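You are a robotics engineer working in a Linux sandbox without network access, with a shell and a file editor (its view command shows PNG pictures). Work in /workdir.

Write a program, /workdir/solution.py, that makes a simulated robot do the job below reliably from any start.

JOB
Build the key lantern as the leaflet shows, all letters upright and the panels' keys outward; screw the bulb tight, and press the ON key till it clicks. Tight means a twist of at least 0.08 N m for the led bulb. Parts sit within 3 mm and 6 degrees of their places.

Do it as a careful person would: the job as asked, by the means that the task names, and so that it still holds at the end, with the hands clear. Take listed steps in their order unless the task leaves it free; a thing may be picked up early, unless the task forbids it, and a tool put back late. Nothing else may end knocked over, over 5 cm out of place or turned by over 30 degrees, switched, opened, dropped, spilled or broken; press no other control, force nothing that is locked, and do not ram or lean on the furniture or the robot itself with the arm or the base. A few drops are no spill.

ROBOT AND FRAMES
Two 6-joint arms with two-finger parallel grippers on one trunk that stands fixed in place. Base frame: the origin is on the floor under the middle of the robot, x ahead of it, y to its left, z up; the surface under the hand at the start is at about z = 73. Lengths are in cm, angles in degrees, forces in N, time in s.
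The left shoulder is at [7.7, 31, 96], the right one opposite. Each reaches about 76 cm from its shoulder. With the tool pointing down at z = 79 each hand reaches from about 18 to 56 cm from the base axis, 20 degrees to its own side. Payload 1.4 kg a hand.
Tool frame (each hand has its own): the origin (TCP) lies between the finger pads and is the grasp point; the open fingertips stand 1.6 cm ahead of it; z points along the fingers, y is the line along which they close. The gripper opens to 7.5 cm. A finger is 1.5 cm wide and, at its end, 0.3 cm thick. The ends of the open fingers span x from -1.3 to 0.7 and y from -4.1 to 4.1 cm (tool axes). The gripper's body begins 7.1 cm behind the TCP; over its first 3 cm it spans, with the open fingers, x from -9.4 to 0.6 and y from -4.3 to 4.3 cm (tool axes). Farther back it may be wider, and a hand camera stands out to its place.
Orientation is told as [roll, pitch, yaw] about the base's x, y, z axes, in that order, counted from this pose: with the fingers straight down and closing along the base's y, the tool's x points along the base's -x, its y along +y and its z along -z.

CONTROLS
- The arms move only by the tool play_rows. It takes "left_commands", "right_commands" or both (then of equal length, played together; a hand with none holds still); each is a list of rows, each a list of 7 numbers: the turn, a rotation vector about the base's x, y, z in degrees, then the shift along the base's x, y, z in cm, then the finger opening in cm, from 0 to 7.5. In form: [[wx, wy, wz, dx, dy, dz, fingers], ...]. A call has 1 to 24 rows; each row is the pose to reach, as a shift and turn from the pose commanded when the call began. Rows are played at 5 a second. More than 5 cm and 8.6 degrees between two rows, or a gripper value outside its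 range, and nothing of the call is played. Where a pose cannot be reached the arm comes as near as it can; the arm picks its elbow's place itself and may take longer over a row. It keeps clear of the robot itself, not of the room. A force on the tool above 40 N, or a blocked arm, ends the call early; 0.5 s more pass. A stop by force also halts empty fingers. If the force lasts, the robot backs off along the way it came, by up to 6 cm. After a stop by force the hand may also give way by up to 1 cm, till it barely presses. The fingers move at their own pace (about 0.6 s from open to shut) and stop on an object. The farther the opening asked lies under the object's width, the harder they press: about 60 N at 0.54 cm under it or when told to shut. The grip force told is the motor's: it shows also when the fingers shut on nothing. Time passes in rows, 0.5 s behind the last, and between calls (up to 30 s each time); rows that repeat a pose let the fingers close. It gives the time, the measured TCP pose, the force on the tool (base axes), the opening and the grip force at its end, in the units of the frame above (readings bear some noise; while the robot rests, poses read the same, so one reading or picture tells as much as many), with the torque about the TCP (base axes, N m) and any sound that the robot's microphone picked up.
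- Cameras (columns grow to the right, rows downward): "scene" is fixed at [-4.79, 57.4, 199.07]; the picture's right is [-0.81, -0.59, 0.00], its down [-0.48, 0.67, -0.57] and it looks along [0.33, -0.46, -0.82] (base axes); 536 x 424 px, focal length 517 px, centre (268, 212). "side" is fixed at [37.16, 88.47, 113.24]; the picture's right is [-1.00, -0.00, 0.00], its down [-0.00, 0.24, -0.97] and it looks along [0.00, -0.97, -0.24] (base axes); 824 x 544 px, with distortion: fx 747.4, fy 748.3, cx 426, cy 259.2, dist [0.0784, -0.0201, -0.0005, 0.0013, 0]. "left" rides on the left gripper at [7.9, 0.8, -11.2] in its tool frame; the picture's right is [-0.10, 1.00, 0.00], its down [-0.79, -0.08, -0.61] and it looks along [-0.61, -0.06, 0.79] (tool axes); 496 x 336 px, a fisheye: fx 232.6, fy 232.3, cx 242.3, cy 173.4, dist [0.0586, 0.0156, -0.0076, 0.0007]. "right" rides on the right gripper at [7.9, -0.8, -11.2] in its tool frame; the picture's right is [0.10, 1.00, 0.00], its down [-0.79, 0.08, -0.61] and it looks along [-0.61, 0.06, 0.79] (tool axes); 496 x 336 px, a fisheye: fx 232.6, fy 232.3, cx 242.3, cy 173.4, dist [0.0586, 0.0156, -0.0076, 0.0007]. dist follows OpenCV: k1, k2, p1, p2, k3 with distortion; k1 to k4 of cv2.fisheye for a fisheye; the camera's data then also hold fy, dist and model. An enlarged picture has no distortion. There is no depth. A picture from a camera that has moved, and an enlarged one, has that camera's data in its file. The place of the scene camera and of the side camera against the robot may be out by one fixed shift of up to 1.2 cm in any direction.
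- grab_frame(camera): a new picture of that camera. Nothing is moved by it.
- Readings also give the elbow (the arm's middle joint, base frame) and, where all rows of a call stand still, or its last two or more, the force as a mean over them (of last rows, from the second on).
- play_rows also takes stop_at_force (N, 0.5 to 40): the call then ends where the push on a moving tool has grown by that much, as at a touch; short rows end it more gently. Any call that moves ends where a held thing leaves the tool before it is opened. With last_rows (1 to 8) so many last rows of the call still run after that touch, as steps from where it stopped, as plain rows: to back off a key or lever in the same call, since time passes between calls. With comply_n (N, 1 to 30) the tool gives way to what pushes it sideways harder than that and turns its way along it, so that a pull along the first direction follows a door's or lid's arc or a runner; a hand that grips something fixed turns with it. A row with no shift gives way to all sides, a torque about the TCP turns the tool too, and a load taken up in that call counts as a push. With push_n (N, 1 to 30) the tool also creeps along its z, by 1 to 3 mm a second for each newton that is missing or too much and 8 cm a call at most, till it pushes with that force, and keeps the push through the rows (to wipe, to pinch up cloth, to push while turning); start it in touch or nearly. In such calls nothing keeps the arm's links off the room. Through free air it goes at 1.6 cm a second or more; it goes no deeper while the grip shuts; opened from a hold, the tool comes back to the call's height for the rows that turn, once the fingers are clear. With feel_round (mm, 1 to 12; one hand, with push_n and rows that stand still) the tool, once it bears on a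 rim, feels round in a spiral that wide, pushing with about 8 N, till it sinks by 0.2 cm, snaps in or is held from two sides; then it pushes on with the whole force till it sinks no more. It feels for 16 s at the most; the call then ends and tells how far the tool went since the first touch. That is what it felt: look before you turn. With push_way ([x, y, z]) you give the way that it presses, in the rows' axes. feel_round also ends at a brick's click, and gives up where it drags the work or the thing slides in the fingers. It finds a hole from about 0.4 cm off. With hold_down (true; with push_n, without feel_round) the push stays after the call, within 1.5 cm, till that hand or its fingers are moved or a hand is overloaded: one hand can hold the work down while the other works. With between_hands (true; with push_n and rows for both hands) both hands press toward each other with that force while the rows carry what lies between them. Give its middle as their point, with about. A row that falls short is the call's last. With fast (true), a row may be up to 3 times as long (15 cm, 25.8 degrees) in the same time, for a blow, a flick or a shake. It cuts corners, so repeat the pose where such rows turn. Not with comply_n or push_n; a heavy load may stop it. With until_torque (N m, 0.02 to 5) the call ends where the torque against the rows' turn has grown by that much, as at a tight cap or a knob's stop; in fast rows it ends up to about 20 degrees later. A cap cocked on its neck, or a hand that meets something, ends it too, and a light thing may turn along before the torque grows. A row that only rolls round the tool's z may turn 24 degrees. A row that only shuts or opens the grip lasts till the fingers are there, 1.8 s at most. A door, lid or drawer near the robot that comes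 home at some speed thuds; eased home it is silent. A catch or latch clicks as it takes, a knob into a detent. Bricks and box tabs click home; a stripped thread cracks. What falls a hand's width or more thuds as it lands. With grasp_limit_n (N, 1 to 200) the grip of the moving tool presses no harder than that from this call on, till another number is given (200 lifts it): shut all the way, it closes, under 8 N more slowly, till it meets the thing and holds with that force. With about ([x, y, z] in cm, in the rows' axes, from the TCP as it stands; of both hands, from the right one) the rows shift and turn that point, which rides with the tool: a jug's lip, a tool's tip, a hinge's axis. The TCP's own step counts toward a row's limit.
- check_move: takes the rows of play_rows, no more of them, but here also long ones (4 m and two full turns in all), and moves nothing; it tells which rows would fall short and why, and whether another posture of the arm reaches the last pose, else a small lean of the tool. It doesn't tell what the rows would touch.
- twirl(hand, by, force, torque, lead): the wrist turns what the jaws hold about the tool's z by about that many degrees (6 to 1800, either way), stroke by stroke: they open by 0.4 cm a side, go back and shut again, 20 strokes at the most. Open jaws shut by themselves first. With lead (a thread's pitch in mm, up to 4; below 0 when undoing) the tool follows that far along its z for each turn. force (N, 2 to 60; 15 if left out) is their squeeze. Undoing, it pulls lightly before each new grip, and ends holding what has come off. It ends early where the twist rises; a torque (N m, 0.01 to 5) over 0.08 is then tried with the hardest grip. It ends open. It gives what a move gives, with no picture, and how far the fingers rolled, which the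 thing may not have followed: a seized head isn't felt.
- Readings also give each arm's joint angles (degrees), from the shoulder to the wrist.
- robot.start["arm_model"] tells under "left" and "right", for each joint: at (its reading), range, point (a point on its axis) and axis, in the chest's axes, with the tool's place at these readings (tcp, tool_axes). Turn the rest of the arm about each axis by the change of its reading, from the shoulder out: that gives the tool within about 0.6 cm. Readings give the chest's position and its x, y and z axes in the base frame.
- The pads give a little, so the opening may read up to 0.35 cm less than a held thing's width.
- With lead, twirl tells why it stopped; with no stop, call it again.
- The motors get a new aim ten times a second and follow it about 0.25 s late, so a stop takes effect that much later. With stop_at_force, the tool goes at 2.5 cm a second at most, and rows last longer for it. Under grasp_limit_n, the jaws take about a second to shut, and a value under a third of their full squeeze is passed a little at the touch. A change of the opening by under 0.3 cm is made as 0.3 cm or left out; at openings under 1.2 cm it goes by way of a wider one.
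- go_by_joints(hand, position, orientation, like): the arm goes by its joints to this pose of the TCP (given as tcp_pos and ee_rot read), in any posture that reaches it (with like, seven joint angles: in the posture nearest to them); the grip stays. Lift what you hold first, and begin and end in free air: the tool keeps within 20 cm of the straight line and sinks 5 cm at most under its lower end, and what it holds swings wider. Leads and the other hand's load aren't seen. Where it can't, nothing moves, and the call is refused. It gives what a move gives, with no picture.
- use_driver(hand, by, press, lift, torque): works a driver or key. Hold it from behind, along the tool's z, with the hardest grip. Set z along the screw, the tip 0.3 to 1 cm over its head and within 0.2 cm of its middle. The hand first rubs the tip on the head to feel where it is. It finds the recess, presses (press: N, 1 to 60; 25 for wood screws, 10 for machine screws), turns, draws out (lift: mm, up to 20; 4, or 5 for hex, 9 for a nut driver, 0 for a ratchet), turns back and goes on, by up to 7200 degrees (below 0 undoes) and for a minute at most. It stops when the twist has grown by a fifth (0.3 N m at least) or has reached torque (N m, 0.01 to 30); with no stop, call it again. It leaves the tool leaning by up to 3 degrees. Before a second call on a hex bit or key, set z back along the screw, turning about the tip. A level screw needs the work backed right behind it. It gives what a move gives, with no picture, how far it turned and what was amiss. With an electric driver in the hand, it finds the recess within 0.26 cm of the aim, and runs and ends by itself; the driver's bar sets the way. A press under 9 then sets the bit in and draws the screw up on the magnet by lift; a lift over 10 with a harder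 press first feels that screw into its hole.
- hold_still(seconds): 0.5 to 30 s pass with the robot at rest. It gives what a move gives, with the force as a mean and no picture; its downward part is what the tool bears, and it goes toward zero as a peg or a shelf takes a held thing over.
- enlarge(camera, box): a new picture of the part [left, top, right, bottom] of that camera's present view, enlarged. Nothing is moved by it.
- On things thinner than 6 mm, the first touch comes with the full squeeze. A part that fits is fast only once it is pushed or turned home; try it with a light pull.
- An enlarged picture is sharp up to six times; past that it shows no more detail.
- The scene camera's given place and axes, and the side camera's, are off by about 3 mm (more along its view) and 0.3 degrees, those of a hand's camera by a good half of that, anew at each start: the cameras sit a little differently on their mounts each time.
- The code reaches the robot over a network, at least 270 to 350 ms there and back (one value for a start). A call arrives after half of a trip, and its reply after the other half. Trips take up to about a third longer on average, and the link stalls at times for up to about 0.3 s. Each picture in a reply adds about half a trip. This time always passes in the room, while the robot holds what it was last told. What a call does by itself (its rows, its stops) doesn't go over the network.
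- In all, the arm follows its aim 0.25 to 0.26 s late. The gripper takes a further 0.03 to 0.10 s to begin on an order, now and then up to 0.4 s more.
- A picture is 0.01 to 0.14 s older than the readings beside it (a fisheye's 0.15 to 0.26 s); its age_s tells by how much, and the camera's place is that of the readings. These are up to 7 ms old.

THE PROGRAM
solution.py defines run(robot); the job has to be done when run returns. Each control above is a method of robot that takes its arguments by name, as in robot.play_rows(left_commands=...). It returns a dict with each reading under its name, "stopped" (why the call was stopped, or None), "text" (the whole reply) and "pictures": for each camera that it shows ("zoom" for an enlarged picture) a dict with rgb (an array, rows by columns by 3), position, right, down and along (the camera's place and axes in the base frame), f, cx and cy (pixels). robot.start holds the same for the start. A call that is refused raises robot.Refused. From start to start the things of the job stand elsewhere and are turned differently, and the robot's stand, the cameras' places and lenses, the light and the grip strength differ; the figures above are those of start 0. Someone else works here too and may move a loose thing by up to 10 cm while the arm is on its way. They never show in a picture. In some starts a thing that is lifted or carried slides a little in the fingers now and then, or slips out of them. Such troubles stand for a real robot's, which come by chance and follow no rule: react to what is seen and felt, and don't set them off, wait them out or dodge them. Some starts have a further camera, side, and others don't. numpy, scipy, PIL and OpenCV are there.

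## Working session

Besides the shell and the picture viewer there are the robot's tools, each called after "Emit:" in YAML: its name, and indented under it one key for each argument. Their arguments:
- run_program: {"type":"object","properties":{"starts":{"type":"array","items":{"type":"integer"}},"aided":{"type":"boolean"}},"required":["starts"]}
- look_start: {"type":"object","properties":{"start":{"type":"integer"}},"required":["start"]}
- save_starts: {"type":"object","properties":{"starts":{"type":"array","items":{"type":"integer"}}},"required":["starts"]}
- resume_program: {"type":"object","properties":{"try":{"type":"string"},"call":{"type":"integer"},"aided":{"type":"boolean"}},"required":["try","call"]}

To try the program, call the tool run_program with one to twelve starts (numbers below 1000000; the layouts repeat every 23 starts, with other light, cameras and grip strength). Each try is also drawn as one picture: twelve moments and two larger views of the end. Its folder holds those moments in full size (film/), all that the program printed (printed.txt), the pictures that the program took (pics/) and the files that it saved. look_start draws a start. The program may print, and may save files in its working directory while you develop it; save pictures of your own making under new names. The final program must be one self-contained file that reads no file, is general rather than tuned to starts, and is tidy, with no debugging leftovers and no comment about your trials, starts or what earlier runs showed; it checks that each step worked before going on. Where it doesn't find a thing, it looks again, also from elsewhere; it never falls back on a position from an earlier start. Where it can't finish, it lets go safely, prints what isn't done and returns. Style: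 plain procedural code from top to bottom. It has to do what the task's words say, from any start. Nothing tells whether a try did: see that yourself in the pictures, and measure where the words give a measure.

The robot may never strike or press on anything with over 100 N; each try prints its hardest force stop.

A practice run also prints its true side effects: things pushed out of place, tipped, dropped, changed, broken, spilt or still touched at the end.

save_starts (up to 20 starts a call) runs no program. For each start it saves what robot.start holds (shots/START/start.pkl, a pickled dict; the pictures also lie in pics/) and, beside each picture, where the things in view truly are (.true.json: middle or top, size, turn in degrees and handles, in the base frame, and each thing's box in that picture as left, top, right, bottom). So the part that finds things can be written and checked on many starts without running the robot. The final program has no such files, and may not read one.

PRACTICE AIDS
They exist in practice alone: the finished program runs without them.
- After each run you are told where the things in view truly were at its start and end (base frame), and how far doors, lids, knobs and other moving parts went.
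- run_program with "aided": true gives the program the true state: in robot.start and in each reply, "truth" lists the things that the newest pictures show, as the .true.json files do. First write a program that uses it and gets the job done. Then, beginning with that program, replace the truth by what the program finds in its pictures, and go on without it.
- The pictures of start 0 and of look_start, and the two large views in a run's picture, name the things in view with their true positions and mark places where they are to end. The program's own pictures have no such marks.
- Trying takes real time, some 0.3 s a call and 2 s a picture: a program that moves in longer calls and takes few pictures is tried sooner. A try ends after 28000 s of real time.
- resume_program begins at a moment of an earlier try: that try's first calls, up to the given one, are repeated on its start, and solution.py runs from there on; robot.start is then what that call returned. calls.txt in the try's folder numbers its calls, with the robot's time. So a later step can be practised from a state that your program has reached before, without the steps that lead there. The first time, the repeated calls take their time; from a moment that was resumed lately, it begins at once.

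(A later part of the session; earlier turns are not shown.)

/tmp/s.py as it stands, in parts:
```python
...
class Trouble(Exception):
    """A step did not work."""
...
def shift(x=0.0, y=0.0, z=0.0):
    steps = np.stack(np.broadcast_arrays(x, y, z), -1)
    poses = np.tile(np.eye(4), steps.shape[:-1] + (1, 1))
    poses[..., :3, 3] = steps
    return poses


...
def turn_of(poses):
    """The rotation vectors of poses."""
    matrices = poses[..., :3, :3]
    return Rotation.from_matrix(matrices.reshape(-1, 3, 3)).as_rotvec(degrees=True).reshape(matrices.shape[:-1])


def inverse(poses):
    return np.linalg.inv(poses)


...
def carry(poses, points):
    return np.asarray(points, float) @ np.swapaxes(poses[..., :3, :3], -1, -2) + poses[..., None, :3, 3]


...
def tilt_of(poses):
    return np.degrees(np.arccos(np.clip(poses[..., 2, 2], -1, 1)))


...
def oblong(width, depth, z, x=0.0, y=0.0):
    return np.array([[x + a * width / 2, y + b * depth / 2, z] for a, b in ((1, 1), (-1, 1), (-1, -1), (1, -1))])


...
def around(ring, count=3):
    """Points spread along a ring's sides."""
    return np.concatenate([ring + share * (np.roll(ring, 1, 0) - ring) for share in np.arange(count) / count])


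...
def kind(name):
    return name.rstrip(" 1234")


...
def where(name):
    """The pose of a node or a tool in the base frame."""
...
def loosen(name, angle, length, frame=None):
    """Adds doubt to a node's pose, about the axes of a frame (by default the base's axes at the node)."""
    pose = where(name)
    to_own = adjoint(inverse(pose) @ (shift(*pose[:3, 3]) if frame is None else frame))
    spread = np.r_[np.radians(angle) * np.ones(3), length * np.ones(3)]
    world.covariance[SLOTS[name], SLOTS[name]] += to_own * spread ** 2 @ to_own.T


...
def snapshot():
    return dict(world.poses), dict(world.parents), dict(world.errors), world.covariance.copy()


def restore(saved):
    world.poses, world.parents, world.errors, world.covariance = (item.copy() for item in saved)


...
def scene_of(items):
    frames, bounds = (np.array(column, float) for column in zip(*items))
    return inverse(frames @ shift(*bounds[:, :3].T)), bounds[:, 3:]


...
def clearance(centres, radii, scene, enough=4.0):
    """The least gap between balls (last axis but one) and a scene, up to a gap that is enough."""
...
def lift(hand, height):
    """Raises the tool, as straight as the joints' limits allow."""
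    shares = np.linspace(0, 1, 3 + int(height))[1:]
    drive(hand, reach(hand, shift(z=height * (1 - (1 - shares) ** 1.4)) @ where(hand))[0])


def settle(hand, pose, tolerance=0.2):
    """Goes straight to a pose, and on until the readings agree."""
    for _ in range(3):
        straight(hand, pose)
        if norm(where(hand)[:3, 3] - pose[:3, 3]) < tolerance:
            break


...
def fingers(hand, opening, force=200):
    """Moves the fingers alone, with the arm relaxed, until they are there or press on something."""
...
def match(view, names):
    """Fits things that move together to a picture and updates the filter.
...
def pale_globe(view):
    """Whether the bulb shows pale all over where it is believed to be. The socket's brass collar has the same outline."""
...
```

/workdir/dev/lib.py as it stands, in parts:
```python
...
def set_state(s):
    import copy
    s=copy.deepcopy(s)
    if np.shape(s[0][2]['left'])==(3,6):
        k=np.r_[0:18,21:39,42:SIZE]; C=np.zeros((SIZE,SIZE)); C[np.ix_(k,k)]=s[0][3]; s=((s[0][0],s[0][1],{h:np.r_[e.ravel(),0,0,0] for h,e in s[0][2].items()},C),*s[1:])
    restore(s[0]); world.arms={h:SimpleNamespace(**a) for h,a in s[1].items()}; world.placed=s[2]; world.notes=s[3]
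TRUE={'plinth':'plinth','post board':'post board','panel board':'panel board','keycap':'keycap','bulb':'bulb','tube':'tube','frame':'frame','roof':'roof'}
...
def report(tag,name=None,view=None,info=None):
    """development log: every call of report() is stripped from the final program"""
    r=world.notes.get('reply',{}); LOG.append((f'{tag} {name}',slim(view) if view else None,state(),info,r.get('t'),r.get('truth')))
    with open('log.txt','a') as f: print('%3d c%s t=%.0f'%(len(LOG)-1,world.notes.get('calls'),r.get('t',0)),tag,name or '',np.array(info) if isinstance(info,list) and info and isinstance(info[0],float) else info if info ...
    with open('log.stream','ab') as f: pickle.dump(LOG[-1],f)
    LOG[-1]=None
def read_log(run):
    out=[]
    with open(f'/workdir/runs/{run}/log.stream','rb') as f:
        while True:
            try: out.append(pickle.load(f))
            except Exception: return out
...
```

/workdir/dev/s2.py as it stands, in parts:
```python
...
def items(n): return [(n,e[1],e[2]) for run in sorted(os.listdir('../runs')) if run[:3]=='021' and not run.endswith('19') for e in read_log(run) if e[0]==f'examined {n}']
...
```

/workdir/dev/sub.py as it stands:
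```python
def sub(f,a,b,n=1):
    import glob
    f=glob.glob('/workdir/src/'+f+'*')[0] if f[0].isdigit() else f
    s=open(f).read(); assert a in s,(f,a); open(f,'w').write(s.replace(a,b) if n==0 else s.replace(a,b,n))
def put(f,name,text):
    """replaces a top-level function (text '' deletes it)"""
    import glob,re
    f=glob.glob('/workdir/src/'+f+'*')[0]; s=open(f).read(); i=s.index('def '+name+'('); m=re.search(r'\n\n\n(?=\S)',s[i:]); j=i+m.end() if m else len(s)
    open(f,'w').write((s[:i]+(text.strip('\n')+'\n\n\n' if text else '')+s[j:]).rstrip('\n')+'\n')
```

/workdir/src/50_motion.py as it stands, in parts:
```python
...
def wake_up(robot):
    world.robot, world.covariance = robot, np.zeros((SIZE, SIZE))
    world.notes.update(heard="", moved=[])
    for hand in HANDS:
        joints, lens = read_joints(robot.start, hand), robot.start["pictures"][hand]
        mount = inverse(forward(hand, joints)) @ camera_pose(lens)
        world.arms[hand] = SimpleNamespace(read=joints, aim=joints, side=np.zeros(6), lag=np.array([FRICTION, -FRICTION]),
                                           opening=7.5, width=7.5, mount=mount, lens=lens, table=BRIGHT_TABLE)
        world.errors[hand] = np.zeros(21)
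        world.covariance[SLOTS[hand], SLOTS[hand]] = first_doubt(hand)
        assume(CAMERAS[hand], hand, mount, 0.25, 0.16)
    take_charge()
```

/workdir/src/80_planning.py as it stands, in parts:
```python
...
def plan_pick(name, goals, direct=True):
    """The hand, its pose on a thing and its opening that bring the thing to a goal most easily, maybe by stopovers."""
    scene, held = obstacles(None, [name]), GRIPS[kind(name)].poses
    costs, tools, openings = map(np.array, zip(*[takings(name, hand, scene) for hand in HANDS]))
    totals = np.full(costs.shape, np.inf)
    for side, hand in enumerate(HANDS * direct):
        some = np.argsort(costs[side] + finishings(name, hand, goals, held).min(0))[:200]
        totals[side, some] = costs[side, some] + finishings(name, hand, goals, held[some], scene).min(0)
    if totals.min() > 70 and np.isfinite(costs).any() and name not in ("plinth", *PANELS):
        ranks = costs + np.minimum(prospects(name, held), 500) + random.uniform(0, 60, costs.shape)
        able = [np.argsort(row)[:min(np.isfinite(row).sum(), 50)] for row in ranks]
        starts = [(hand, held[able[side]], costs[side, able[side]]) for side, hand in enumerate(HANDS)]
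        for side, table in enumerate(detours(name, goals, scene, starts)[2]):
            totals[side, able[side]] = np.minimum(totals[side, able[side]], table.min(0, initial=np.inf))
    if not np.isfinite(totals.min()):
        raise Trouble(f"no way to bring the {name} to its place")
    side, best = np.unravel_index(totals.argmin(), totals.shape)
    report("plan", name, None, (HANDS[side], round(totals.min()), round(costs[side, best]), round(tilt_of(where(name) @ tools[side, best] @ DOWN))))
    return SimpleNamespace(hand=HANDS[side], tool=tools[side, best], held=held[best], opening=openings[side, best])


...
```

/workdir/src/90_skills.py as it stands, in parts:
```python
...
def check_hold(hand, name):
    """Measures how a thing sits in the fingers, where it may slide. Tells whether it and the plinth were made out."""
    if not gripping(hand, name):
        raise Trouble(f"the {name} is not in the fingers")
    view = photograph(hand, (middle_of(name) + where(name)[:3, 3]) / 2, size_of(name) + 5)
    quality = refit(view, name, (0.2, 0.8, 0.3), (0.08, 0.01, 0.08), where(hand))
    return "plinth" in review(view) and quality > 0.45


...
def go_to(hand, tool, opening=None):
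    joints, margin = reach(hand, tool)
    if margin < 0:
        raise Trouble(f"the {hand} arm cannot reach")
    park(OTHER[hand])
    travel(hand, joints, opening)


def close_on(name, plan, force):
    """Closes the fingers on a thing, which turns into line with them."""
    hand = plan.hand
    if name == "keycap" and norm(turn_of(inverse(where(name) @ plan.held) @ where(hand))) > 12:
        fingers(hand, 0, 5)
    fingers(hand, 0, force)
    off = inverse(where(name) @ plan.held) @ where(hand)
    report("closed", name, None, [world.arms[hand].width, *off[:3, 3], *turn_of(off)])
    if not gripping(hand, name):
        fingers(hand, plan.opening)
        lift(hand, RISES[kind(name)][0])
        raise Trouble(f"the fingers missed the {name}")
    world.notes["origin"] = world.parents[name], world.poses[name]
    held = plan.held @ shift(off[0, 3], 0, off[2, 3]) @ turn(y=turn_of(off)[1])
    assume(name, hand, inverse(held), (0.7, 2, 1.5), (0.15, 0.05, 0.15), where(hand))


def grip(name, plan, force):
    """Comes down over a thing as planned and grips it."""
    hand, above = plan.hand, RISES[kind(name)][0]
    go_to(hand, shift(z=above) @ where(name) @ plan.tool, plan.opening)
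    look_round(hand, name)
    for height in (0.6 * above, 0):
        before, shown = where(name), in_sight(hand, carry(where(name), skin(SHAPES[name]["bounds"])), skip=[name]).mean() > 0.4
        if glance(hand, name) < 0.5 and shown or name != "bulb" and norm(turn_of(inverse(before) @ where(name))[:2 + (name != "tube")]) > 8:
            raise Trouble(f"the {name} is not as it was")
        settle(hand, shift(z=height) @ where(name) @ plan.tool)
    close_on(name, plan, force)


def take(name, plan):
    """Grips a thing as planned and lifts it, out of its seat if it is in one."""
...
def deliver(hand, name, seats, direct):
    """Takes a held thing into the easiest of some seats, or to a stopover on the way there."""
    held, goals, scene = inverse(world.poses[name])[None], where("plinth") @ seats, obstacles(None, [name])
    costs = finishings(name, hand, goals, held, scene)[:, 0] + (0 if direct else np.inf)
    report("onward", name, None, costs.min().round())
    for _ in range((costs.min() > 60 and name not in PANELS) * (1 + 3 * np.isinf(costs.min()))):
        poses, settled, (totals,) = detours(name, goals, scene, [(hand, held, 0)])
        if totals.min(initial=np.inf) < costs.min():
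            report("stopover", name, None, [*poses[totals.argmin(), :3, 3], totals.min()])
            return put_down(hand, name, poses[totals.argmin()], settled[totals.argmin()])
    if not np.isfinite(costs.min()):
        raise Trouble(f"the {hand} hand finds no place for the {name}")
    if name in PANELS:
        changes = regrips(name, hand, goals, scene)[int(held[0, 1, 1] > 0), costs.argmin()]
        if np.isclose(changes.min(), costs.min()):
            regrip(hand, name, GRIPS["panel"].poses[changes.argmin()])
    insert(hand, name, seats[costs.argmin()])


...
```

```bash
cd /workdir/dev; cat > /tmp/e.py <<'EOF'
from sub import *
put('60','refit','''
def plausible(view, name):
    """Whether a thing can be where it has been fitted: a held one reaches between the pads, and the bulb shows pale."""
    if world.parents[name] in HANDS:
        pads = carry(inverse(world.poses[name]), oblong(1.2, 0, 0) + (0, 0, 1) * np.array([[0], [0], [1.6], [1.6]]))
        if clearance(around(pads), 0.0, scene_of([(shift(), bounds) for bounds in SHAPES[name]["bounds"]])) > 0.4:
            return False
    return name != "bulb" or pale_globe(view)


def refit(view, name, angle, length, frame=None, utmost=15):
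    """Matches a thing that may have moved a little, or much more if that fits clearly better. Returns the quality."""
    saved, results = snapshot(), []
    for scale, handicap in ((1, 0), (4, 0.05), (12, 0.08)):
        restore(saved)
        loosen(name, np.minimum(np.multiply(angle, scale), utmost), np.multiply(length, scale), frame)
        quality, evidence = match(view, [name])
        if not plausible(view, name) or np.isinf(evidence):
            quality, evidence = 0.0, -100.0
        results.append((evidence - handicap * (abs(evidence) + 12), quality, snapshot(), scale))
    _, quality, best, scale = max(results, key=lambda result: result[0])
    restore(best if quality > 0.45 else saved)
    report("refit", name, view, [quality, float(scale), *[result[0] for result in results]])
    return quality
''')
sub('60','''oblong(1.2, 0, 0) + (0, 0, 1) * np.array([[0], [0], [1.6], [1.6]]))
        if clearance(around(pads), 0.0,''','''[(x, 0, z) for x in (-0.6, 0.6) for z in (0, 0.8, 1.6)])
        if clearance(pads, 0.0,''')
sub('90','''    quality = refit(view, name, (0.2, 0.8, 0.3), (0.08, 0.01, 0.08), where(hand))
''','''    utmost = (0.4, 15, 0.5) if kind(name) in ("keycap", "post", "panel") else 15  # the pads keep flat sides in line
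    quality = refit(view, name, (0.2, 0.8, 0.3), (0.08, 0.01, 0.08), where(hand), utmost)
''')
sub('90','''    if name == "keycap" and norm(turn_of(inverse(where(name) @ plan.held) @ where(hand))) > 12:
        fingers(hand, 0, 5)
''','')
sub('90','''    world.notes["origin"] = world.parents[name], world.poses[name]
''','''    askew = name == "keycap" and (norm(turn_of(off)) > 12 or 12 < tilt_of(where(name)) % 90 < 78)  # it may have tipped unseen
    world.notes.update(origin=(world.parents[name], world.poses[name]), askew=askew, tried=[])
''')
sub('90','(0 if direct else np.inf)','(0 if direct and not world.notes["askew"] else np.inf)')
sub('90','''    hand, above = plan.hand, RISES[kind(name)][0]
    go_to(''','''    hand, above = plan.hand, RISES[kind(name)][0]
    world.notes["tried"].append(where(name) @ plan.tool)
    go_to(''')
sub('90','''        settle(hand, shift(z=height) @ where(name) @ plan.tool)
    close_on''','''        settle(hand, shift(z=height) @ where(name) @ plan.tool)
    if norm((where(name) @ plan.tool - where(hand))[:3, 3]) > 0.9:
        lift(hand, above)
        raise Trouble(f"the {hand} hand does not get to the {name}")
    close_on''')
sub('80','''    totals = np.full(costs.shape, np.inf)
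    for side, hand in enumerate(HANDS * direct):''','''    for tried in world.notes["tried"]:
        costs += 20 * (norm((where(name) @ tools - tried)[..., :3, :3], axis=(-2, -1)) < 0.4)
    totals = np.full(costs.shape, np.inf)
    for side, hand in enumerate(HANDS * direct):''')
sub('50','world.notes.update(heard="", moved=[])','world.notes.update(heard="", moved=[], tried=[])')
sub('lib.py','world.notes=s[3]','world.notes={"tried":[],"askew":False,"moved":[],"heard":"",**s[3]}')
EOF
PYTHONPATH=. python3 /tmp/e.py; cat > z.py <<'EOF'
from lib import *
import lib,glob,collections
lib.report=lambda *a:None
# pad distance of held things as fitted; offsets at closing
D=collections.defaultdict(list); O=collections.defaultdict(list)
for r in sorted(glob.glob('/workdir/runs/03[7-9]*')):
    r=os.path.basename(r); L=read_log(r)
    for i,e in enumerate(L):
        w=e[0].split(' ',1)
        if w[0]=='refit' and e[2][0][1].get(w[1]) in HANDS:
            n=w[1]; pads=carry(inverse(e[2][0][0][n]),[(x,0,z) for x in(-.6,.6) for z in(0,.8,1.6)])
            D[kind(n)].append((round(float(clearance(pads,0.,scene_of([(shift(),b) for b in SHAPES[n]['bounds']]))),2),r[2:],i))
        if w[0]=='closed': O[kind(w[1])].append((round(norm(e[3][1:4]),2),round(e[3][0],2),r[2:],i))
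for k,v in D.items(): print(k,len(v),sorted(v)[-5:])
for k,v in O.items(): print(k,len(v),[(float(a),float(b),c,d) for a,b,c,d in sorted(v)[-4:]])
EOF
python3 z.py; grep -n "gripping(hand, name)" ../src/* | wc -l
```

```text
plinth 74 [(-0.36, '9_start274', 41), (-0.34, '8_start234', 42), (-0.34, '8_start237', 39), (-0.33, '8_start234', 41), (-0.33, '8_start237', 37)]
keycap 380 [(3.37, '9_start260', 82), (3.59, '9_start260', 84), (3.64, '9_start260', 98), (3.67, '9_start260', 94), (3.67, '9_start260', 95)]
bulb 255 [(-1.07, '9_start264', 106), (-1.07, '9_start264', 107), (-1.07, '9_start264', 112), (-1.06, '9_start264', 98), (-1.06, '9_start264', 110)]
tube 135 [(-0.61, '7_start185', 131), (-0.6, '7_start185', 127), (-0.3, '8_start242', 145), (-0.27, '8_start242', 146), (-0.27, '8_start242', 149)]
post 504 [(-0.5, '7_start182', 192), (-0.49, '7_start186', 266), (-0.48, '7_start186', 269), (-0.23, '7_start176', 242), (0.35, '8_start232', 293)]
panel 597 [(-0.02, '7_start184', 294), (0.25, '9_start275', 278), (0.27, '9_start275', 274), (0.27, '9_start275', 275), (0.41, '9_start275', 281)]
frame 96 [(-0.27, '7_start176', 384), (-0.25, '8_start235', 408), (-0.23, '8_start235', 402), (-0.23, '8_start235', 404), (-0.23, '8_start235', 405)]
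roof 96 [(-0.26, '7_start176', 403), (-0.25, '7_start176', 406), (-0.25, '7_start186', 425), (-0.24, '7_start186', 426), (-0.23, '7_start186', 429)]
plinth 38 [(0.44, 2.38, '7_start175', 45), (0.48, 2.41, '9_start275', 48), (0.5, 2.53, '9_start257', 39), (0.63, 2.53, '8_start234', 40)]
keycap 186 [(0.75, 2.11, '9_start295', 73), (0.84, 1.3, '7_start186', 72), (1.25, 1.7, '7_start186', 105), (1.8, 0.0, '9_start260', 65)]
bulb 41 [(0.39, 3.29, '7_start188', 108), (0.39, 3.36, '9_start257', 99), (0.45, 3.34, '7_start185', 86), (0.48, 3.28, '7_start181', 96)]
tube 39 [(0.36, 4.76, '9_start275', 172), (0.4, 4.82, '7_start189', 135), (0.41, 4.8, '8_start235', 171), (0.74, 4.8, '8_start235', 159)]
post 115 [(0.38, 1.73, '8_start245', 198), (0.38, 1.74, '9_start275', 243), (0.42, 1.7, '7_start181', 219), (2.2, 1.79, '8_start232', 292)]
panel 116 [(0.41, 0.44, '9_start261', 376), (0.53, 0.4, '7_start183', 333), (0.66, 0.42, '7_start181', 307), (0.7, 0.4, '7_start185', 283)]
frame 25 [(0.19, 2.72, '9_start257', 326), (0.22, 2.71, '7_start186', 406), (0.22, 2.71, '9_start267', 417), (0.22, 2.72, '9_start261', 401)]
roof 25 [(0.18, 1.66, '9_start257', 342), (0.22, 1.66, '7_start186', 422), (0.33, 1.65, '8_start231', 400), (0.51, 1.68, '7_start183', 373)]
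6
```

```bash
cd /workdir; python3 dev/build.py /tmp/s.py; wc -l /tmp/s.py src/*; cat drops.txt; cat resume.txt; cat dev/main.py; ls runs | tail -5; df -h /workdir | tail -1
```

```text
undefined set() lines 2225 long 13
  2225 /tmp/s.py
    97 src/10_geometry.py
   213 src/20_shapes.py
    77 src/30_kinematics.py
   134 src/40_belief.py
   310 src/50_motion.py
   265 src/60_vision.py
   361 src/70_finding.py
   257 src/80_planning.py
   403 src/90_skills.py
   137 src/95_job.py
  4479 total
230 4 post 2
232 4 post 4
234 4 panel 2
237 4 frame
242 4 roof
244 4 post 1
246 4 panel 3
248 4 post 3
029_start5 50
029_start2 79
029_start1 65
import sys,os; sys.path.insert(0,'/workdir/dev')
import lib
from lib import *
import traceback
def hooks():
    """drops.txt: 'start height name' lets that thing fall once, as a slip would"""
    s=os.getcwd().split('start')[1].split('_')[0]
    todo={' '.join(l.split()[2:]):float(l.split()[1]) for l in open('/workdir/drops.txt') if l.split()[:1]==[s]}
    old=lib.lift
    def lift2(hand,height):
        n=(children(hand) or [None])[0]
        if n in todo:
            h=todo.pop(n); old(hand,h); w=world.arms[hand].width
            play(hand,[world.arms[hand].aim]*4,w+1.0); play(hand,[world.arms[hand].aim]*4,0)
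            raise Trouble('INJECTED drop')
        old(hand,height)
    lib.lift=lift2
def run(robot):
    hooks()
    resumed=begin(robot); t=time.process_time()
    try:
        if not resumed: build()
        else:
            if not os.path.exists('/workdir/site'): world.notes.setdefault('site',where('plinth'))
            assemble()
    except Trouble as e: print(e)
    except Exception: print(traceback.format_exc()[-400:])
    try:
        for h in HANDS: park(h)
    except Exception: print('no park')
    print('cpu',round(time.process_time()-t),'placed',len(world.placed))
039_start269
039_start272
039_start274
039_start275
039_start295
/dev/vda        252G   21G   62G  25% /
```

```bash
cd /workdir; cat src/80_planning* src/95_job*
```

```text
# ---------------------------------------------------------------- choosing grips and places

def pinches(name, width, points, spins, tilts, depths, gaps, force, leans=(np.eye(4),), beside=()):
    """Tool poses on a thing. Its points lie at a depth along the fingers, which tilt about their closing line.

    A hand may also come leaning against such a pose, and the thing then turns into line as it is taken.
    """
    poses = products(points, turn(z=spins), turn(y=-np.asarray(tilts)), DOWN, shift(z=-np.asarray(depths)))
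    costs = np.resize(8 * (np.asarray(depths) - depths[0]), len(poses))
    balls, own = hand_balls(width + 0.3), scene_of([(shift(), item) for item in (*SHAPES[name]["bounds"], *beside)])
    free = clearance(carry(poses, balls[:, :3]), balls[:, 3], own) > (-1 if name == "bulb" else 0.1)
    return SimpleNamespace(width=width, force=force, poses=poses[free], costs=costs[free], gaps=gaps, leans=np.array(leans))


FLIPS = turn(x=[0, 180])
GRIPS = {
    "plinth": pinches("plinth", 2.6, shift(z=1.55), range(0, 360, 20), (0, 10, 20), (1.1,), (0.9,), 200),
    "keycap": pinches("keycap", 1.75, shift(z=0.7) @ np.r_[QUARTERS, turn(x=(90, -90))], (0,), range(-176, 180, 8), (1.1, 1.35),
                      (0.7, 0.4), 30, products(turn(x=range(-21, 22, 7)), turn(z=range(-28, 29, 7)))),
    "bulb": pinches("bulb", 3.5, products(turn(z=range(0, 360, 15)), turn(x=(0, -20, 20, -40, 40))), (0,), range(-138, 140, 12),
                    (0.4, 0.9), (0.9, 0.5), 25),
    "tube": pinches("tube", 5.0, products(FLIPS, shift(z=(2.6, 1))), range(0, 360, 15), range(-30, 130, 10), (0,), (1.1, 0.6), 25,
                    turn(z=(0, -12, 12, -22, 22))),
    "post": pinches("post 1", 1.8, shift(z=(9.7, 8.9)), range(0, 360, 90), range(-96, 97, 6), (0.3, 1.0), (0.8,), 50,
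                    turn(x=(0, -4, 4, -8, 8))),
    "panel": pinches("panel 1", 0.41, shift((-2, -1, 0, 1, 2), 0, 9.9), (0, 180), range(-10, 66, 5), (0.6,), (0.8,), 50,
                     turn(x=(0, -3, 3, -6, 6, -9, 9)), [(x, 0, 6, 0.9, 0.9, 6.2, 0) for x in (-5, 5)]),
    "frame": pinches("frame", 2.7, products(QUARTERS, shift((-1.5, 0, 1.5), 4.95, 0.7)), (0, 180), range(-14, 50, 7), (1.15, 1.4),
                     (0.8, 0.5), 200),
    "roof": pinches("roof", 1.8, shift(z=2.05), range(0, 360, 15), range(-16, 50, 8), (0.8, 1.1), (0.8,), 50)}
GRIPS["panel"].costs += (3 * np.abs(carry(GRIPS["panel"].poses, [(0, 0, 0.6)])[:, 0, 0])
                         + 0.015 * (tilt_of(GRIPS["panel"].poses @ DOWN) - 30) ** 2)
GRIPS["post"].costs += 20 * (GRIPS["post"].poses[:, 2, 0] > 0.55)
PRESSES = products(shift(z=0.7), QUARTERS, turn(y=range(-20, 21, 5)), DOWN, shift(z=-1.1))  # upright grips on the keycap

# How high the hand waits over a thing, and lifts it; and from how high the thing is lowered into its place.
RISES = {"plinth": (2.5, 2.5), "keycap": (2.5, 2.5), "bulb": (4, 3), "tube": (6, 8), "post": (5.3, 3.2),
         "panel": (3.8, 13.2), "frame": (2.5, 2.5), "roof": (2.5, 2.5)}

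# Where the parts sit on the plinth.
SEATS = {"keycap": shift(*SWITCH, 0.5)[None], "bulb": products(shift(z=5.8), turn(z=range(0, 360, 20))),
         "tube": products(shift(z=4), turn(z=range(0, 360, 20)), FLIPS), "post": products(QUARTERS, shift(-5, -5)),
         "panel": products(QUARTERS, shift(y=-5)), "frame": products(shift(z=11.2), QUARTERS),
         "roof": products(shift(z=12.4), QUARTERS)}


def stops(name, rest, spins=np.eye(4), drawback=0, angles=()):
    """The poses, some leaning by angles, in which a thing can be let go on a level top to settle into one of its rests."""
    angles, rests, points = np.r_[0, np.repeat(angles, 4)], products(rest, spins), skin(SHAPES[name]["bounds"])
    axes = np.resize(QUARTERS, (len(angles), 4, 4))
    poses, settled = products(axes @ turn(x=angles) @ inverse(axes), rests), np.tile(rests, (len(angles), 1, 1))
    poses[:, 2, 3] += carry(settled, points)[..., 2].min(1) - carry(poses, points)[..., 2].min(1)
    return SimpleNamespace(poses=poses, settled=settled, costs=np.repeat(0.5 * angles, len(rests)), drawback=drawback)


STOPS = {"keycap": [stops("keycap", RESTS["keycap"][0][rest], QUARTERS, drawback, (20, 32))
                    for rest, drawback in ((0, 0), (1, 90), (3, 180))],
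         "tube": [stops("tube", RESTS["tube"][0][rest], products(FLIPS, HEADINGS), 10 * rest, (18,)) for rest in (0, 3)],
         "bulb": [stops("bulb", RESTS["bulb"][0][0], HEADINGS)], "post": [stops("post 1", RESTS["post 1"][0][0], QUARTERS)],
         "panel": [stops("panel 1", shift())], **{name: [stops(name, RESTS[name][0][0])] for name in ("frame", "roof")}}


def efforts(hand, tools, rise, opening=None, scene=None):
    """How hard it is for an arm to have its tool at each pose and a rise above it."""
    costs = np.full(tools.shape[:-2], np.inf)
    likely = (tools[..., 2, 2] < -0.05) & (np.abs(tools[..., 2, 1]) < 0.56)
    tools = tools[likely]
    (low, margin), (high, other) = reach(hand, tools), reach(hand, shift(z=rise) @ tools)
    margin = np.minimum(margin, other)
    found = np.where(margin > 2, 50 * np.exp(-np.abs(margin) / 7) + 0.15 * tilt_of(tools @ DOWN), np.inf)
    for joints in (low, high) if scene else ():
        possible = np.isfinite(found)
        if possible.any():
            centres, radii = arm_balls(hand, joints[possible], opening)
            room = clearance(centres, radii * 1.12, scene, 1.5)
            found[possible] += np.where(room > 0.05, 25 * np.exp(-np.abs(room) / 0.4), np.inf)
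    costs[likely] = found + 20 * np.abs(tools[:, 2, 1])
    return costs


def takings(name, hand, scene):
    """For each grip, the least cost of taking a thing where it is, and the tool's pose on it and opening for that."""
    grips, rise, costs, ways = GRIPS[kind(name)], RISES[kind(name)][0], [], []
    for lean, gap in itertools.product(grips.leans, grips.gaps):
        angle = norm(turn_of(lean))
        opening = min(grips.width + 2 * gap + 1.3 * np.sin(np.radians(angle)), 7.5)
        effort = efforts(hand, where(name) @ grips.poses @ lean, rise, opening, scene)
        costs.append(effort + 6 * angle ** 0.6 + 2 * max(abs(yaw_of(lean)) - 15, 0) + 30 * (grips.gaps[0] - gap))
        ways.append((lean, opening))
    leans, openings = (np.array(column)[np.argmin(costs, 0)] for column in zip(*ways))
    return np.min(costs, 0) + grips.costs, grips.poses @ leans, openings


def settings(name, hand, poses, held, rise, scene=None):
    """The costs of letting go of a thing at each pose, held by each grip."""
    grips = GRIPS[kind(name)]
    return efforts(hand, poses[:, None] @ held, rise, grips.width + 2 * grips.gaps[-1], scene)


def regrips(name, hand, goals, scene):
    """The costs of changing a panel's grip and then setting it at each goal, by the side of the hand and the new grip."""
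    grips = GRIPS["panel"]
    costs = 12 + grips.costs + settings(name, hand, goals, grips.poses, RISES["panel"][1], scene)
    return np.array([np.where(side * grips.poses[:, 1, 1] > 0, costs, np.inf) for side in (-1, 1)])


def finishings(name, hand, goals, held, scene=None):
    """The costs of bringing a thing into each goal, held by each grip."""
    costs = settings(name, hand, goals, held, RISES[kind(name)][1], scene)
    if name in PANELS:
        costs = np.minimum(costs, regrips(name, hand, goals, scene).min(-1)[1 * (held[:, 1, 1] > 0)].T)
    return costs


def on_table(points, inset):
    """Whether points lie among the places where things have stood, so that the table is sure to be there."""
    corners = [carry(where(name), skin(SHAPES[name]["bounds"][:1])) for name in SUPPORTS]
    corners += [[middle_of(name) for name in things()], world.notes.get("table", np.zeros((0, 3)))]
    outline = ConvexHull(np.concatenate(corners)[:, :2])
    world.notes["table"] = np.concatenate(corners)[outline.vertices]
    return (points[..., :2] @ outline.equations[:, :2].T + outline.equations[:, 2] < -inset).all(-1)


def free_places(name, poses, gap):
    """Sets resting poses down on what is under them, and tells which are level there and clear of all else."""
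    points = carry(poses, skin(SHAPES[name]["bounds"]))
    heights = ground(points + unit(points - points.mean(1, keepdims=True)) * 0.8, name)
    points[..., 2] += heights.max(1, keepdims=True)
    others = scene_of([(where(other), bounds) for other in things() if other != name for bounds in SHAPES[other]["bounds"][other in SUPPORTS[1:]:]])
    free = (clearance(points, 0.0, others) > gap) & (np.ptp(heights, axis=1) == 0) & on_table(points.mean(1), min(size_of(name), 5))
    return shift(z=heights.max(1)) @ poses, free


def leavings(ways, held):
    """The cost of each way to let go of a thing, held by each grip, as far as a level top alone decides."""
    tools, balls = ways.poses[:, None] @ held, LINK_BALLS[3]
    clear = (tools[..., 2, :3] @ balls[:, :3].T + tools[..., 2, 3:] > 1.25 * balls[:, 3]).all(-1)
    level = (tools[..., 2, 2] < 0) & (np.abs(tools[..., 2, 1]) < 0.56)
    costs = ways.drawback + ways.costs[:, None] + 0.3 * tilt_of(tools @ DOWN) + 100 * np.abs(tools[..., 2, 1])
    return np.where(clear & level, costs, np.inf)


def stopovers(name, ways, hand, held, count=20000):
    """Free poses in which a hand with some grips can let go of a thing, those it then settles into, costs and drawbacks."""
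    places = shift(*random.uniform((26, -55), (62, 45), (3000, 2)).T) @ turn(z=random.uniform(0, 360, 3000))
    places = places[free_places(name, places @ ways.settled[0], 1.5)[1], :2, 3]
    places = shift(*(np.resize(places, (count, 2)) + random.normal(size=(count, 2))).T) @ turn(z=random.uniform(0, 360, count))
    costs = leavings(ways, held)
    pairs = np.argsort(costs, None)[:max(np.isfinite(costs).sum(), 1)]
    way, grip = np.unravel_index(random.choice(pairs, count), costs.shape)
    effort = efforts(hand, shift(z=TABLE) @ places @ ways.poses[way] @ held[grip], 3)
    some = np.argsort(effort + ways.costs[way] + random.uniform(0, 60, count))[:1500]
    settled, free = free_places(name, places[some] @ ways.settled[way[some]], 1.5)
    settled, way = settled[free][:250], way[some][free][:250]
    return settled @ inverse(ways.settled[way]) @ ways.poses[way], settled, ways.costs[way], np.full(len(way), ways.drawback)


def prospects(name, held):
    """For each grip, the cost of the best way to let go of a thing."""
    return np.min([leavings(ways, held).min(0) for ways in STOPS[kind(name)]], 0)


def detours(name, goals, scene, starts):
    """Stopovers for a thing, and for each start (a hand, grips and their costs) the costs of going to a goal by them."""
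    grips, (above, rise) = GRIPS[kind(name)], RISES[kind(name)]
    found = [stopovers(name, ways, hand, held) for ways in STOPS[kind(name)] for hand, held, _ in starts if len(held)]
    poses, settled, leaning, drawbacks = map(np.concatenate, zip(*found))
    entries = [settings(name, hand, poses, held, above, scene) + costs + leaning[:, None] for hand, held, costs in starts]
    some = np.argsort(np.concatenate(entries, 1).min(1, initial=np.inf) + drawbacks + random.uniform(0, 60, len(poses)))[:200]
    poses, settled, held = poses[some], settled[some], grips.poses[random.permutation(len(grips.poses))[:300]]
    take = np.array([settings(name, hand, settled, held, above, scene) for hand in HANDS])
    finish = np.array([settings(name, hand, goals, held, rise, scene).min(0) for hand in HANDS])
    onward = (take + np.minimum(finish, 110 + prospects(name, held))[:, None]).min((0, 2))
    onward += 25 + 0.4 * np.sort(np.minimum(take, 100))[..., :25].mean((0, 2))
    return poses, settled, [entry[some] + onward[:, None] for entry in entries]


def plan_pick(name, goals, direct=True):
    """The hand, its pose on a thing and its opening that bring the thing to a goal most easily, maybe by stopovers."""
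    scene, held = obstacles(None, [name]), GRIPS[kind(name)].poses
    costs, tools, openings = map(np.array, zip(*[takings(name, hand, scene) for hand in HANDS]))
    for tried in world.notes["tried"]:
        costs += 20 * (norm((where(name) @ tools - tried)[..., :3, :3], axis=(-2, -1)) < 0.4)
    totals = np.full(costs.shape, np.inf)
    for side, hand in enumerate(HANDS * direct):
        some = np.argsort(costs[side] + finishings(name, hand, goals, held).min(0))[:200]
        totals[side, some] = costs[side, some] + finishings(name, hand, goals, held[some], scene).min(0)
    if totals.min() > 70 and np.isfinite(costs).any() and name not in ("plinth", *PANELS):
        ranks = costs + np.minimum(prospects(name, held), 500) + random.uniform(0, 60, costs.shape)
        able = [np.argsort(row)[:min(np.isfinite(row).sum(), 50)] for row in ranks]
        starts = [(hand, held[able[side]], costs[side, able[side]]) for side, hand in enumerate(HANDS)]
        for side, table in enumerate(detours(name, goals, scene, starts)[2]):
            totals[side, able[side]] = np.minimum(totals[side, able[side]], table.min(0, initial=np.inf))
    if not np.isfinite(totals.min()):
        raise Trouble(f"no way to bring the {name} to its place")
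    side, best = np.unravel_index(totals.argmin(), totals.shape)
    report("plan", name, None, (HANDS[side], round(totals.min()), round(costs[side, best]), round(tilt_of(where(name) @ tools[side, best] @ DOWN))))
    return SimpleNamespace(hand=HANDS[side], tool=tools[side, best], held=held[best], opening=openings[side, best])


def least_pairing(costs, allowed):
    """The pairing of parts (rows) with seats (columns) that costs least, for each table of costs."""
    orders = np.array([order for order in itertools.permutations(range(4)) if allowed[range(4), order].all()])
    totals = np.minimum(costs, 300)[..., range(4), orders].sum(-1)
    return orders[totals.argmin(-1)], totals.min(-1)


def seats_allowed(names):
    """Any post fits any corner. Cream panels go on the switch's side and the back, and red ones on the sides."""
    return np.array([[names is POSTS or (name in world.notes["red"]) == bool(seat % 2) for seat in range(4)] for name in names])


def direct_costs(names, plinths, scene=None):
    """The cost of bringing each of some like parts to each seat in one move, by pose of the plinth."""
    seats, held = SEATS[kind(names[0])], GRIPS[kind(names[0])].poses
    seats, least = seats[::len(seats) // 5 + 1], np.inf
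    for hand in HANDS:
        starts = np.array([takings(name, hand, obstacles(None, [name]))[0] for name in names])
        able = random.permutation(np.flatnonzero(starts.min(0) < 70))[:400 if len(plinths) == 1 else 40 * len(names) + 20]
        ends = finishings(names[0], hand, products(plinths, seats), held[able], scene)
        ends = ends.reshape(len(plinths), 1, len(seats), -1)
        least = np.minimum(least, (starts[:, None, able] + ends).min(-1, initial=np.inf))
    return least


def building_costs(plinths, scene):
    """How hard the rest of the job is with the plinth at each pose."""
    total = least_pairing(direct_costs(POSTS, plinths), seats_allowed(POSTS))[1]
    total = total + least_pairing(direct_costs(PANELS, plinths, scene), seats_allowed(PANELS))[1]
    for name in ("keycap", "tube", "frame", "roof"):
        upright = GRIPS[name].poses[tilt_of(GRIPS[name].poses @ DOWN) < 42]
        upright = upright[random.permutation(len(upright))[:80]]
        ends = np.min([settings(name, hand, plinths @ SEATS[name][0], upright, RISES[name][1]).min(1) for hand in HANDS], 0)
        total = total + np.minimum(np.minimum(direct_costs([name], plinths).min((1, 2)), ends + 30), 300)
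    turning = [np.sort(efforts(hand, plinths[:, None] @ SEATS["bulb"] @ DOWN, 3))[:, 4:9].mean(1) for hand in HANDS]
    pressing = [efforts(hand, plinths[:, None] @ SEATS["keycap"] @ PRESSES, 2.5).min(1) for hand in HANDS]
    return total + np.minimum(np.min(turning, 0), 300) + np.minimum(np.min(pressing, 0), 300)


def building_site():
    """Where the plinth should stand for the arms to reach every seat."""
    now, scene = where("plinth"), obstacles(None, ["plinth"])
    loose = scene_of([(where(name), bounds) for name in things() if name not in STANDING for bounds in SHAPES[name]["bounds"]])
    starts = {hand: takings("plinth", hand, scene)[0] for hand in HANDS}
    best, spread = now, np.array([8, 9, 200])
    for count, racks in ((260, None), (50, obstacles(None, ["plinth", *LOOSE, *POSTS]))):
        x, y, yaw = random.normal(size=(20 * count, 3)).T * spread[:, None]
        poses = shift(best[0, 3] + x, best[1, 3] + y) @ turn(z=yaw_of(best) + yaw) @ RESTS["plinth"][0][0]
        poses, free = free_places("plinth", poses, 1.0)
        poses = np.r_[[now, best], poses[free & (poses[:, 2, 3] < now[2, 3] + 0.5)][:count]]
        moving = np.min([(starts[hand] + settings("plinth", hand, poses, GRIPS["plinth"].poses, 2.5)).min(1) for hand in HANDS], 0)
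        crowding = 25 * np.exp(-clearance(carry(poses, skin(SHAPES["plinth"]["bounds"][:1])), 0.0, loose, 8.0) / 2)
        costs = building_costs(poses, racks) + crowding + (moving + 15) * (norm(poses - now, axis=(1, 2)) > 0)
        best, spread = poses[costs.argmin()], np.array([1.5, 1.5, 8])
    report("site", None, None, [*best[:2, 3], yaw_of(best), costs.min(), costs[0]])
    return best

# ---------------------------------------------------------------- the job

FASTENINGS = {"keycap": press_key, "bulb": screw_bulb}


def clear_off(name):
    """Sets aside the loose things that lean on a thing."""
    scene = scene_of([(where(name), bounds) for bounds in SHAPES[name]["bounds"]])
    for other in LOOSE:
        if other != name and known(other) and world.parents[other] is None and 3 < tilt_of(where(other)) % 90 < 87:
            points = carry(where(other), skin(SHAPES[other]["bounds"]))
            points = points[points[:, 2] > ground(points, name) + 0.5]
            if other != "bulb" and clearance(points, 0.0, scene) < 0.3:
                report("leans", other, None, name)
                move(other, SEATS[other], direct=False)


def recover(name, afresh):
    """After a mishap: looks for what a hand has lost, maybe puts a loose thing back, and looks anew at the step's things."""
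    for hand in HANDS:
        for held in children(hand):
            if not gripping(hand, held):
                assume(held, *world.notes["origin"], 2, 0.2)
                examine(held)
            elif held in LOOSE and afresh:
                put_back(hand, held)
    for thing in dict.fromkeys([*world.notes["moved"][-1:], "plinth", name]):
        if world.parents.get(thing) not in HANDS:
            examine(thing)


def persist(step, name, *arguments):
    """Tries a step until it has worked, and recovers from each mishap."""
    patience, mishaps = 10, 0
    while True:
        try:
            if mishaps:
                patience -= 3
                recover(name, mishaps % 2 == 0)
                patience += 2
            return step(name, *arguments)
        except Trouble:
            report("TROUBLE", name, None, str(sys.exc_info()[1]))
            if patience < 3:
                raise
            mishaps += 1


def at_site():
    off = inverse(world.notes.get("site", shift())) @ where("plinth")
    return norm(off[:3, 3]) < 1.5 and abs(yaw_of(off)) < 8


def place_plinth(name):
    """Moves the plinth to where the arms reach all its seats, unless it stands so already."""
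    for _ in range(3):
        if world.parents[name] not in HANDS:
            if not at_site():
                world.notes["site"] = building_site()
            if at_site():
                return
            clear_off(name)
            take(name, plan_pick(name, world.notes["site"][None]))
        site = world.notes["site"]
        if free_places(name, shift(z=-TABLE) @ site[None], 0.3)[1][0]:
            put_down(world.parents[name], name, site, site)
        else:
            put_back(world.parents[name], name)


def install(name, seats):
    """Brings a part into one of some seats by as many moves as it takes, and fastens it."""
    for _ in range(6):
        seat = seat_of(name, seats)
        if seat is not None:
            assume(name, "plinth", seat if name not in FASTENINGS else world.poses[name], 0.4, 0.05)
            FASTENINGS.get(name, lambda: None)()
            world.placed[name] = seat
            report("DONE", name)
            return
        if world.parents[name] not in HANDS:
            clear_off(name)
        hand = move(name, seats)
        if world.parents[name] == "plinth" and (glance(hand, name) < 0.5 or seat_of(name, seats) is None):
            examine(name)
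        note("left", name, min(seats, key=lambda seat: np.abs(offsets(name, seat)).max()))
    raise Trouble(f"the {name} does not stay in its place")


def survey(_):
    """Finds all things, and looks closely how each lies."""
    find([*STANDING, *LOOSE])
    for name in ("plinth", *LOOSE):
        examine(name)
    read_posts()
    read_panels()


def build():
    fill_racks()
    persist(survey, "plinth")
    report("SURVEYED")
    assemble()


def assemble():
    for names in (["keycap"], ["bulb"], ["tube"], POSTS, PANELS, ["frame"], ["roof"]):
        if "bulb" not in world.placed:
            persist(place_plinth, "plinth")
            report("DONE", "plinth")
        seats = SEATS[kind(names[0])]
        if len(names) > 1:
            allowed = seats_allowed(names)
            for row, name in enumerate(names):
                allowed[row] &= [name not in world.placed or np.allclose(seat, world.placed[name]) for seat in seats]
            order = least_pairing(direct_costs(names, where("plinth")[None])[0], allowed)[0]
        for row, name in enumerate(names):
            if name not in world.placed:
                persist(install, name, seats[[order[row]]] if len(names) > 1 else seats)


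def run(robot):
    wake_up(robot)
    try:
        build()
    except Trouble as trouble:
        missing = [name for name in (*LOOSE, *POSTS, *PANELS) if name not in world.placed]
        print(f"Stopped: {trouble}. Not done: {', '.join(missing)}.")
    for hand in HANDS:
        try:
            for name in children(hand):
                if gripping(hand, name):
                    put_back(hand, name)
            park(hand)
        except Trouble as trouble:
            print(f"The {hand} hand is not clear: {trouble}.")
```

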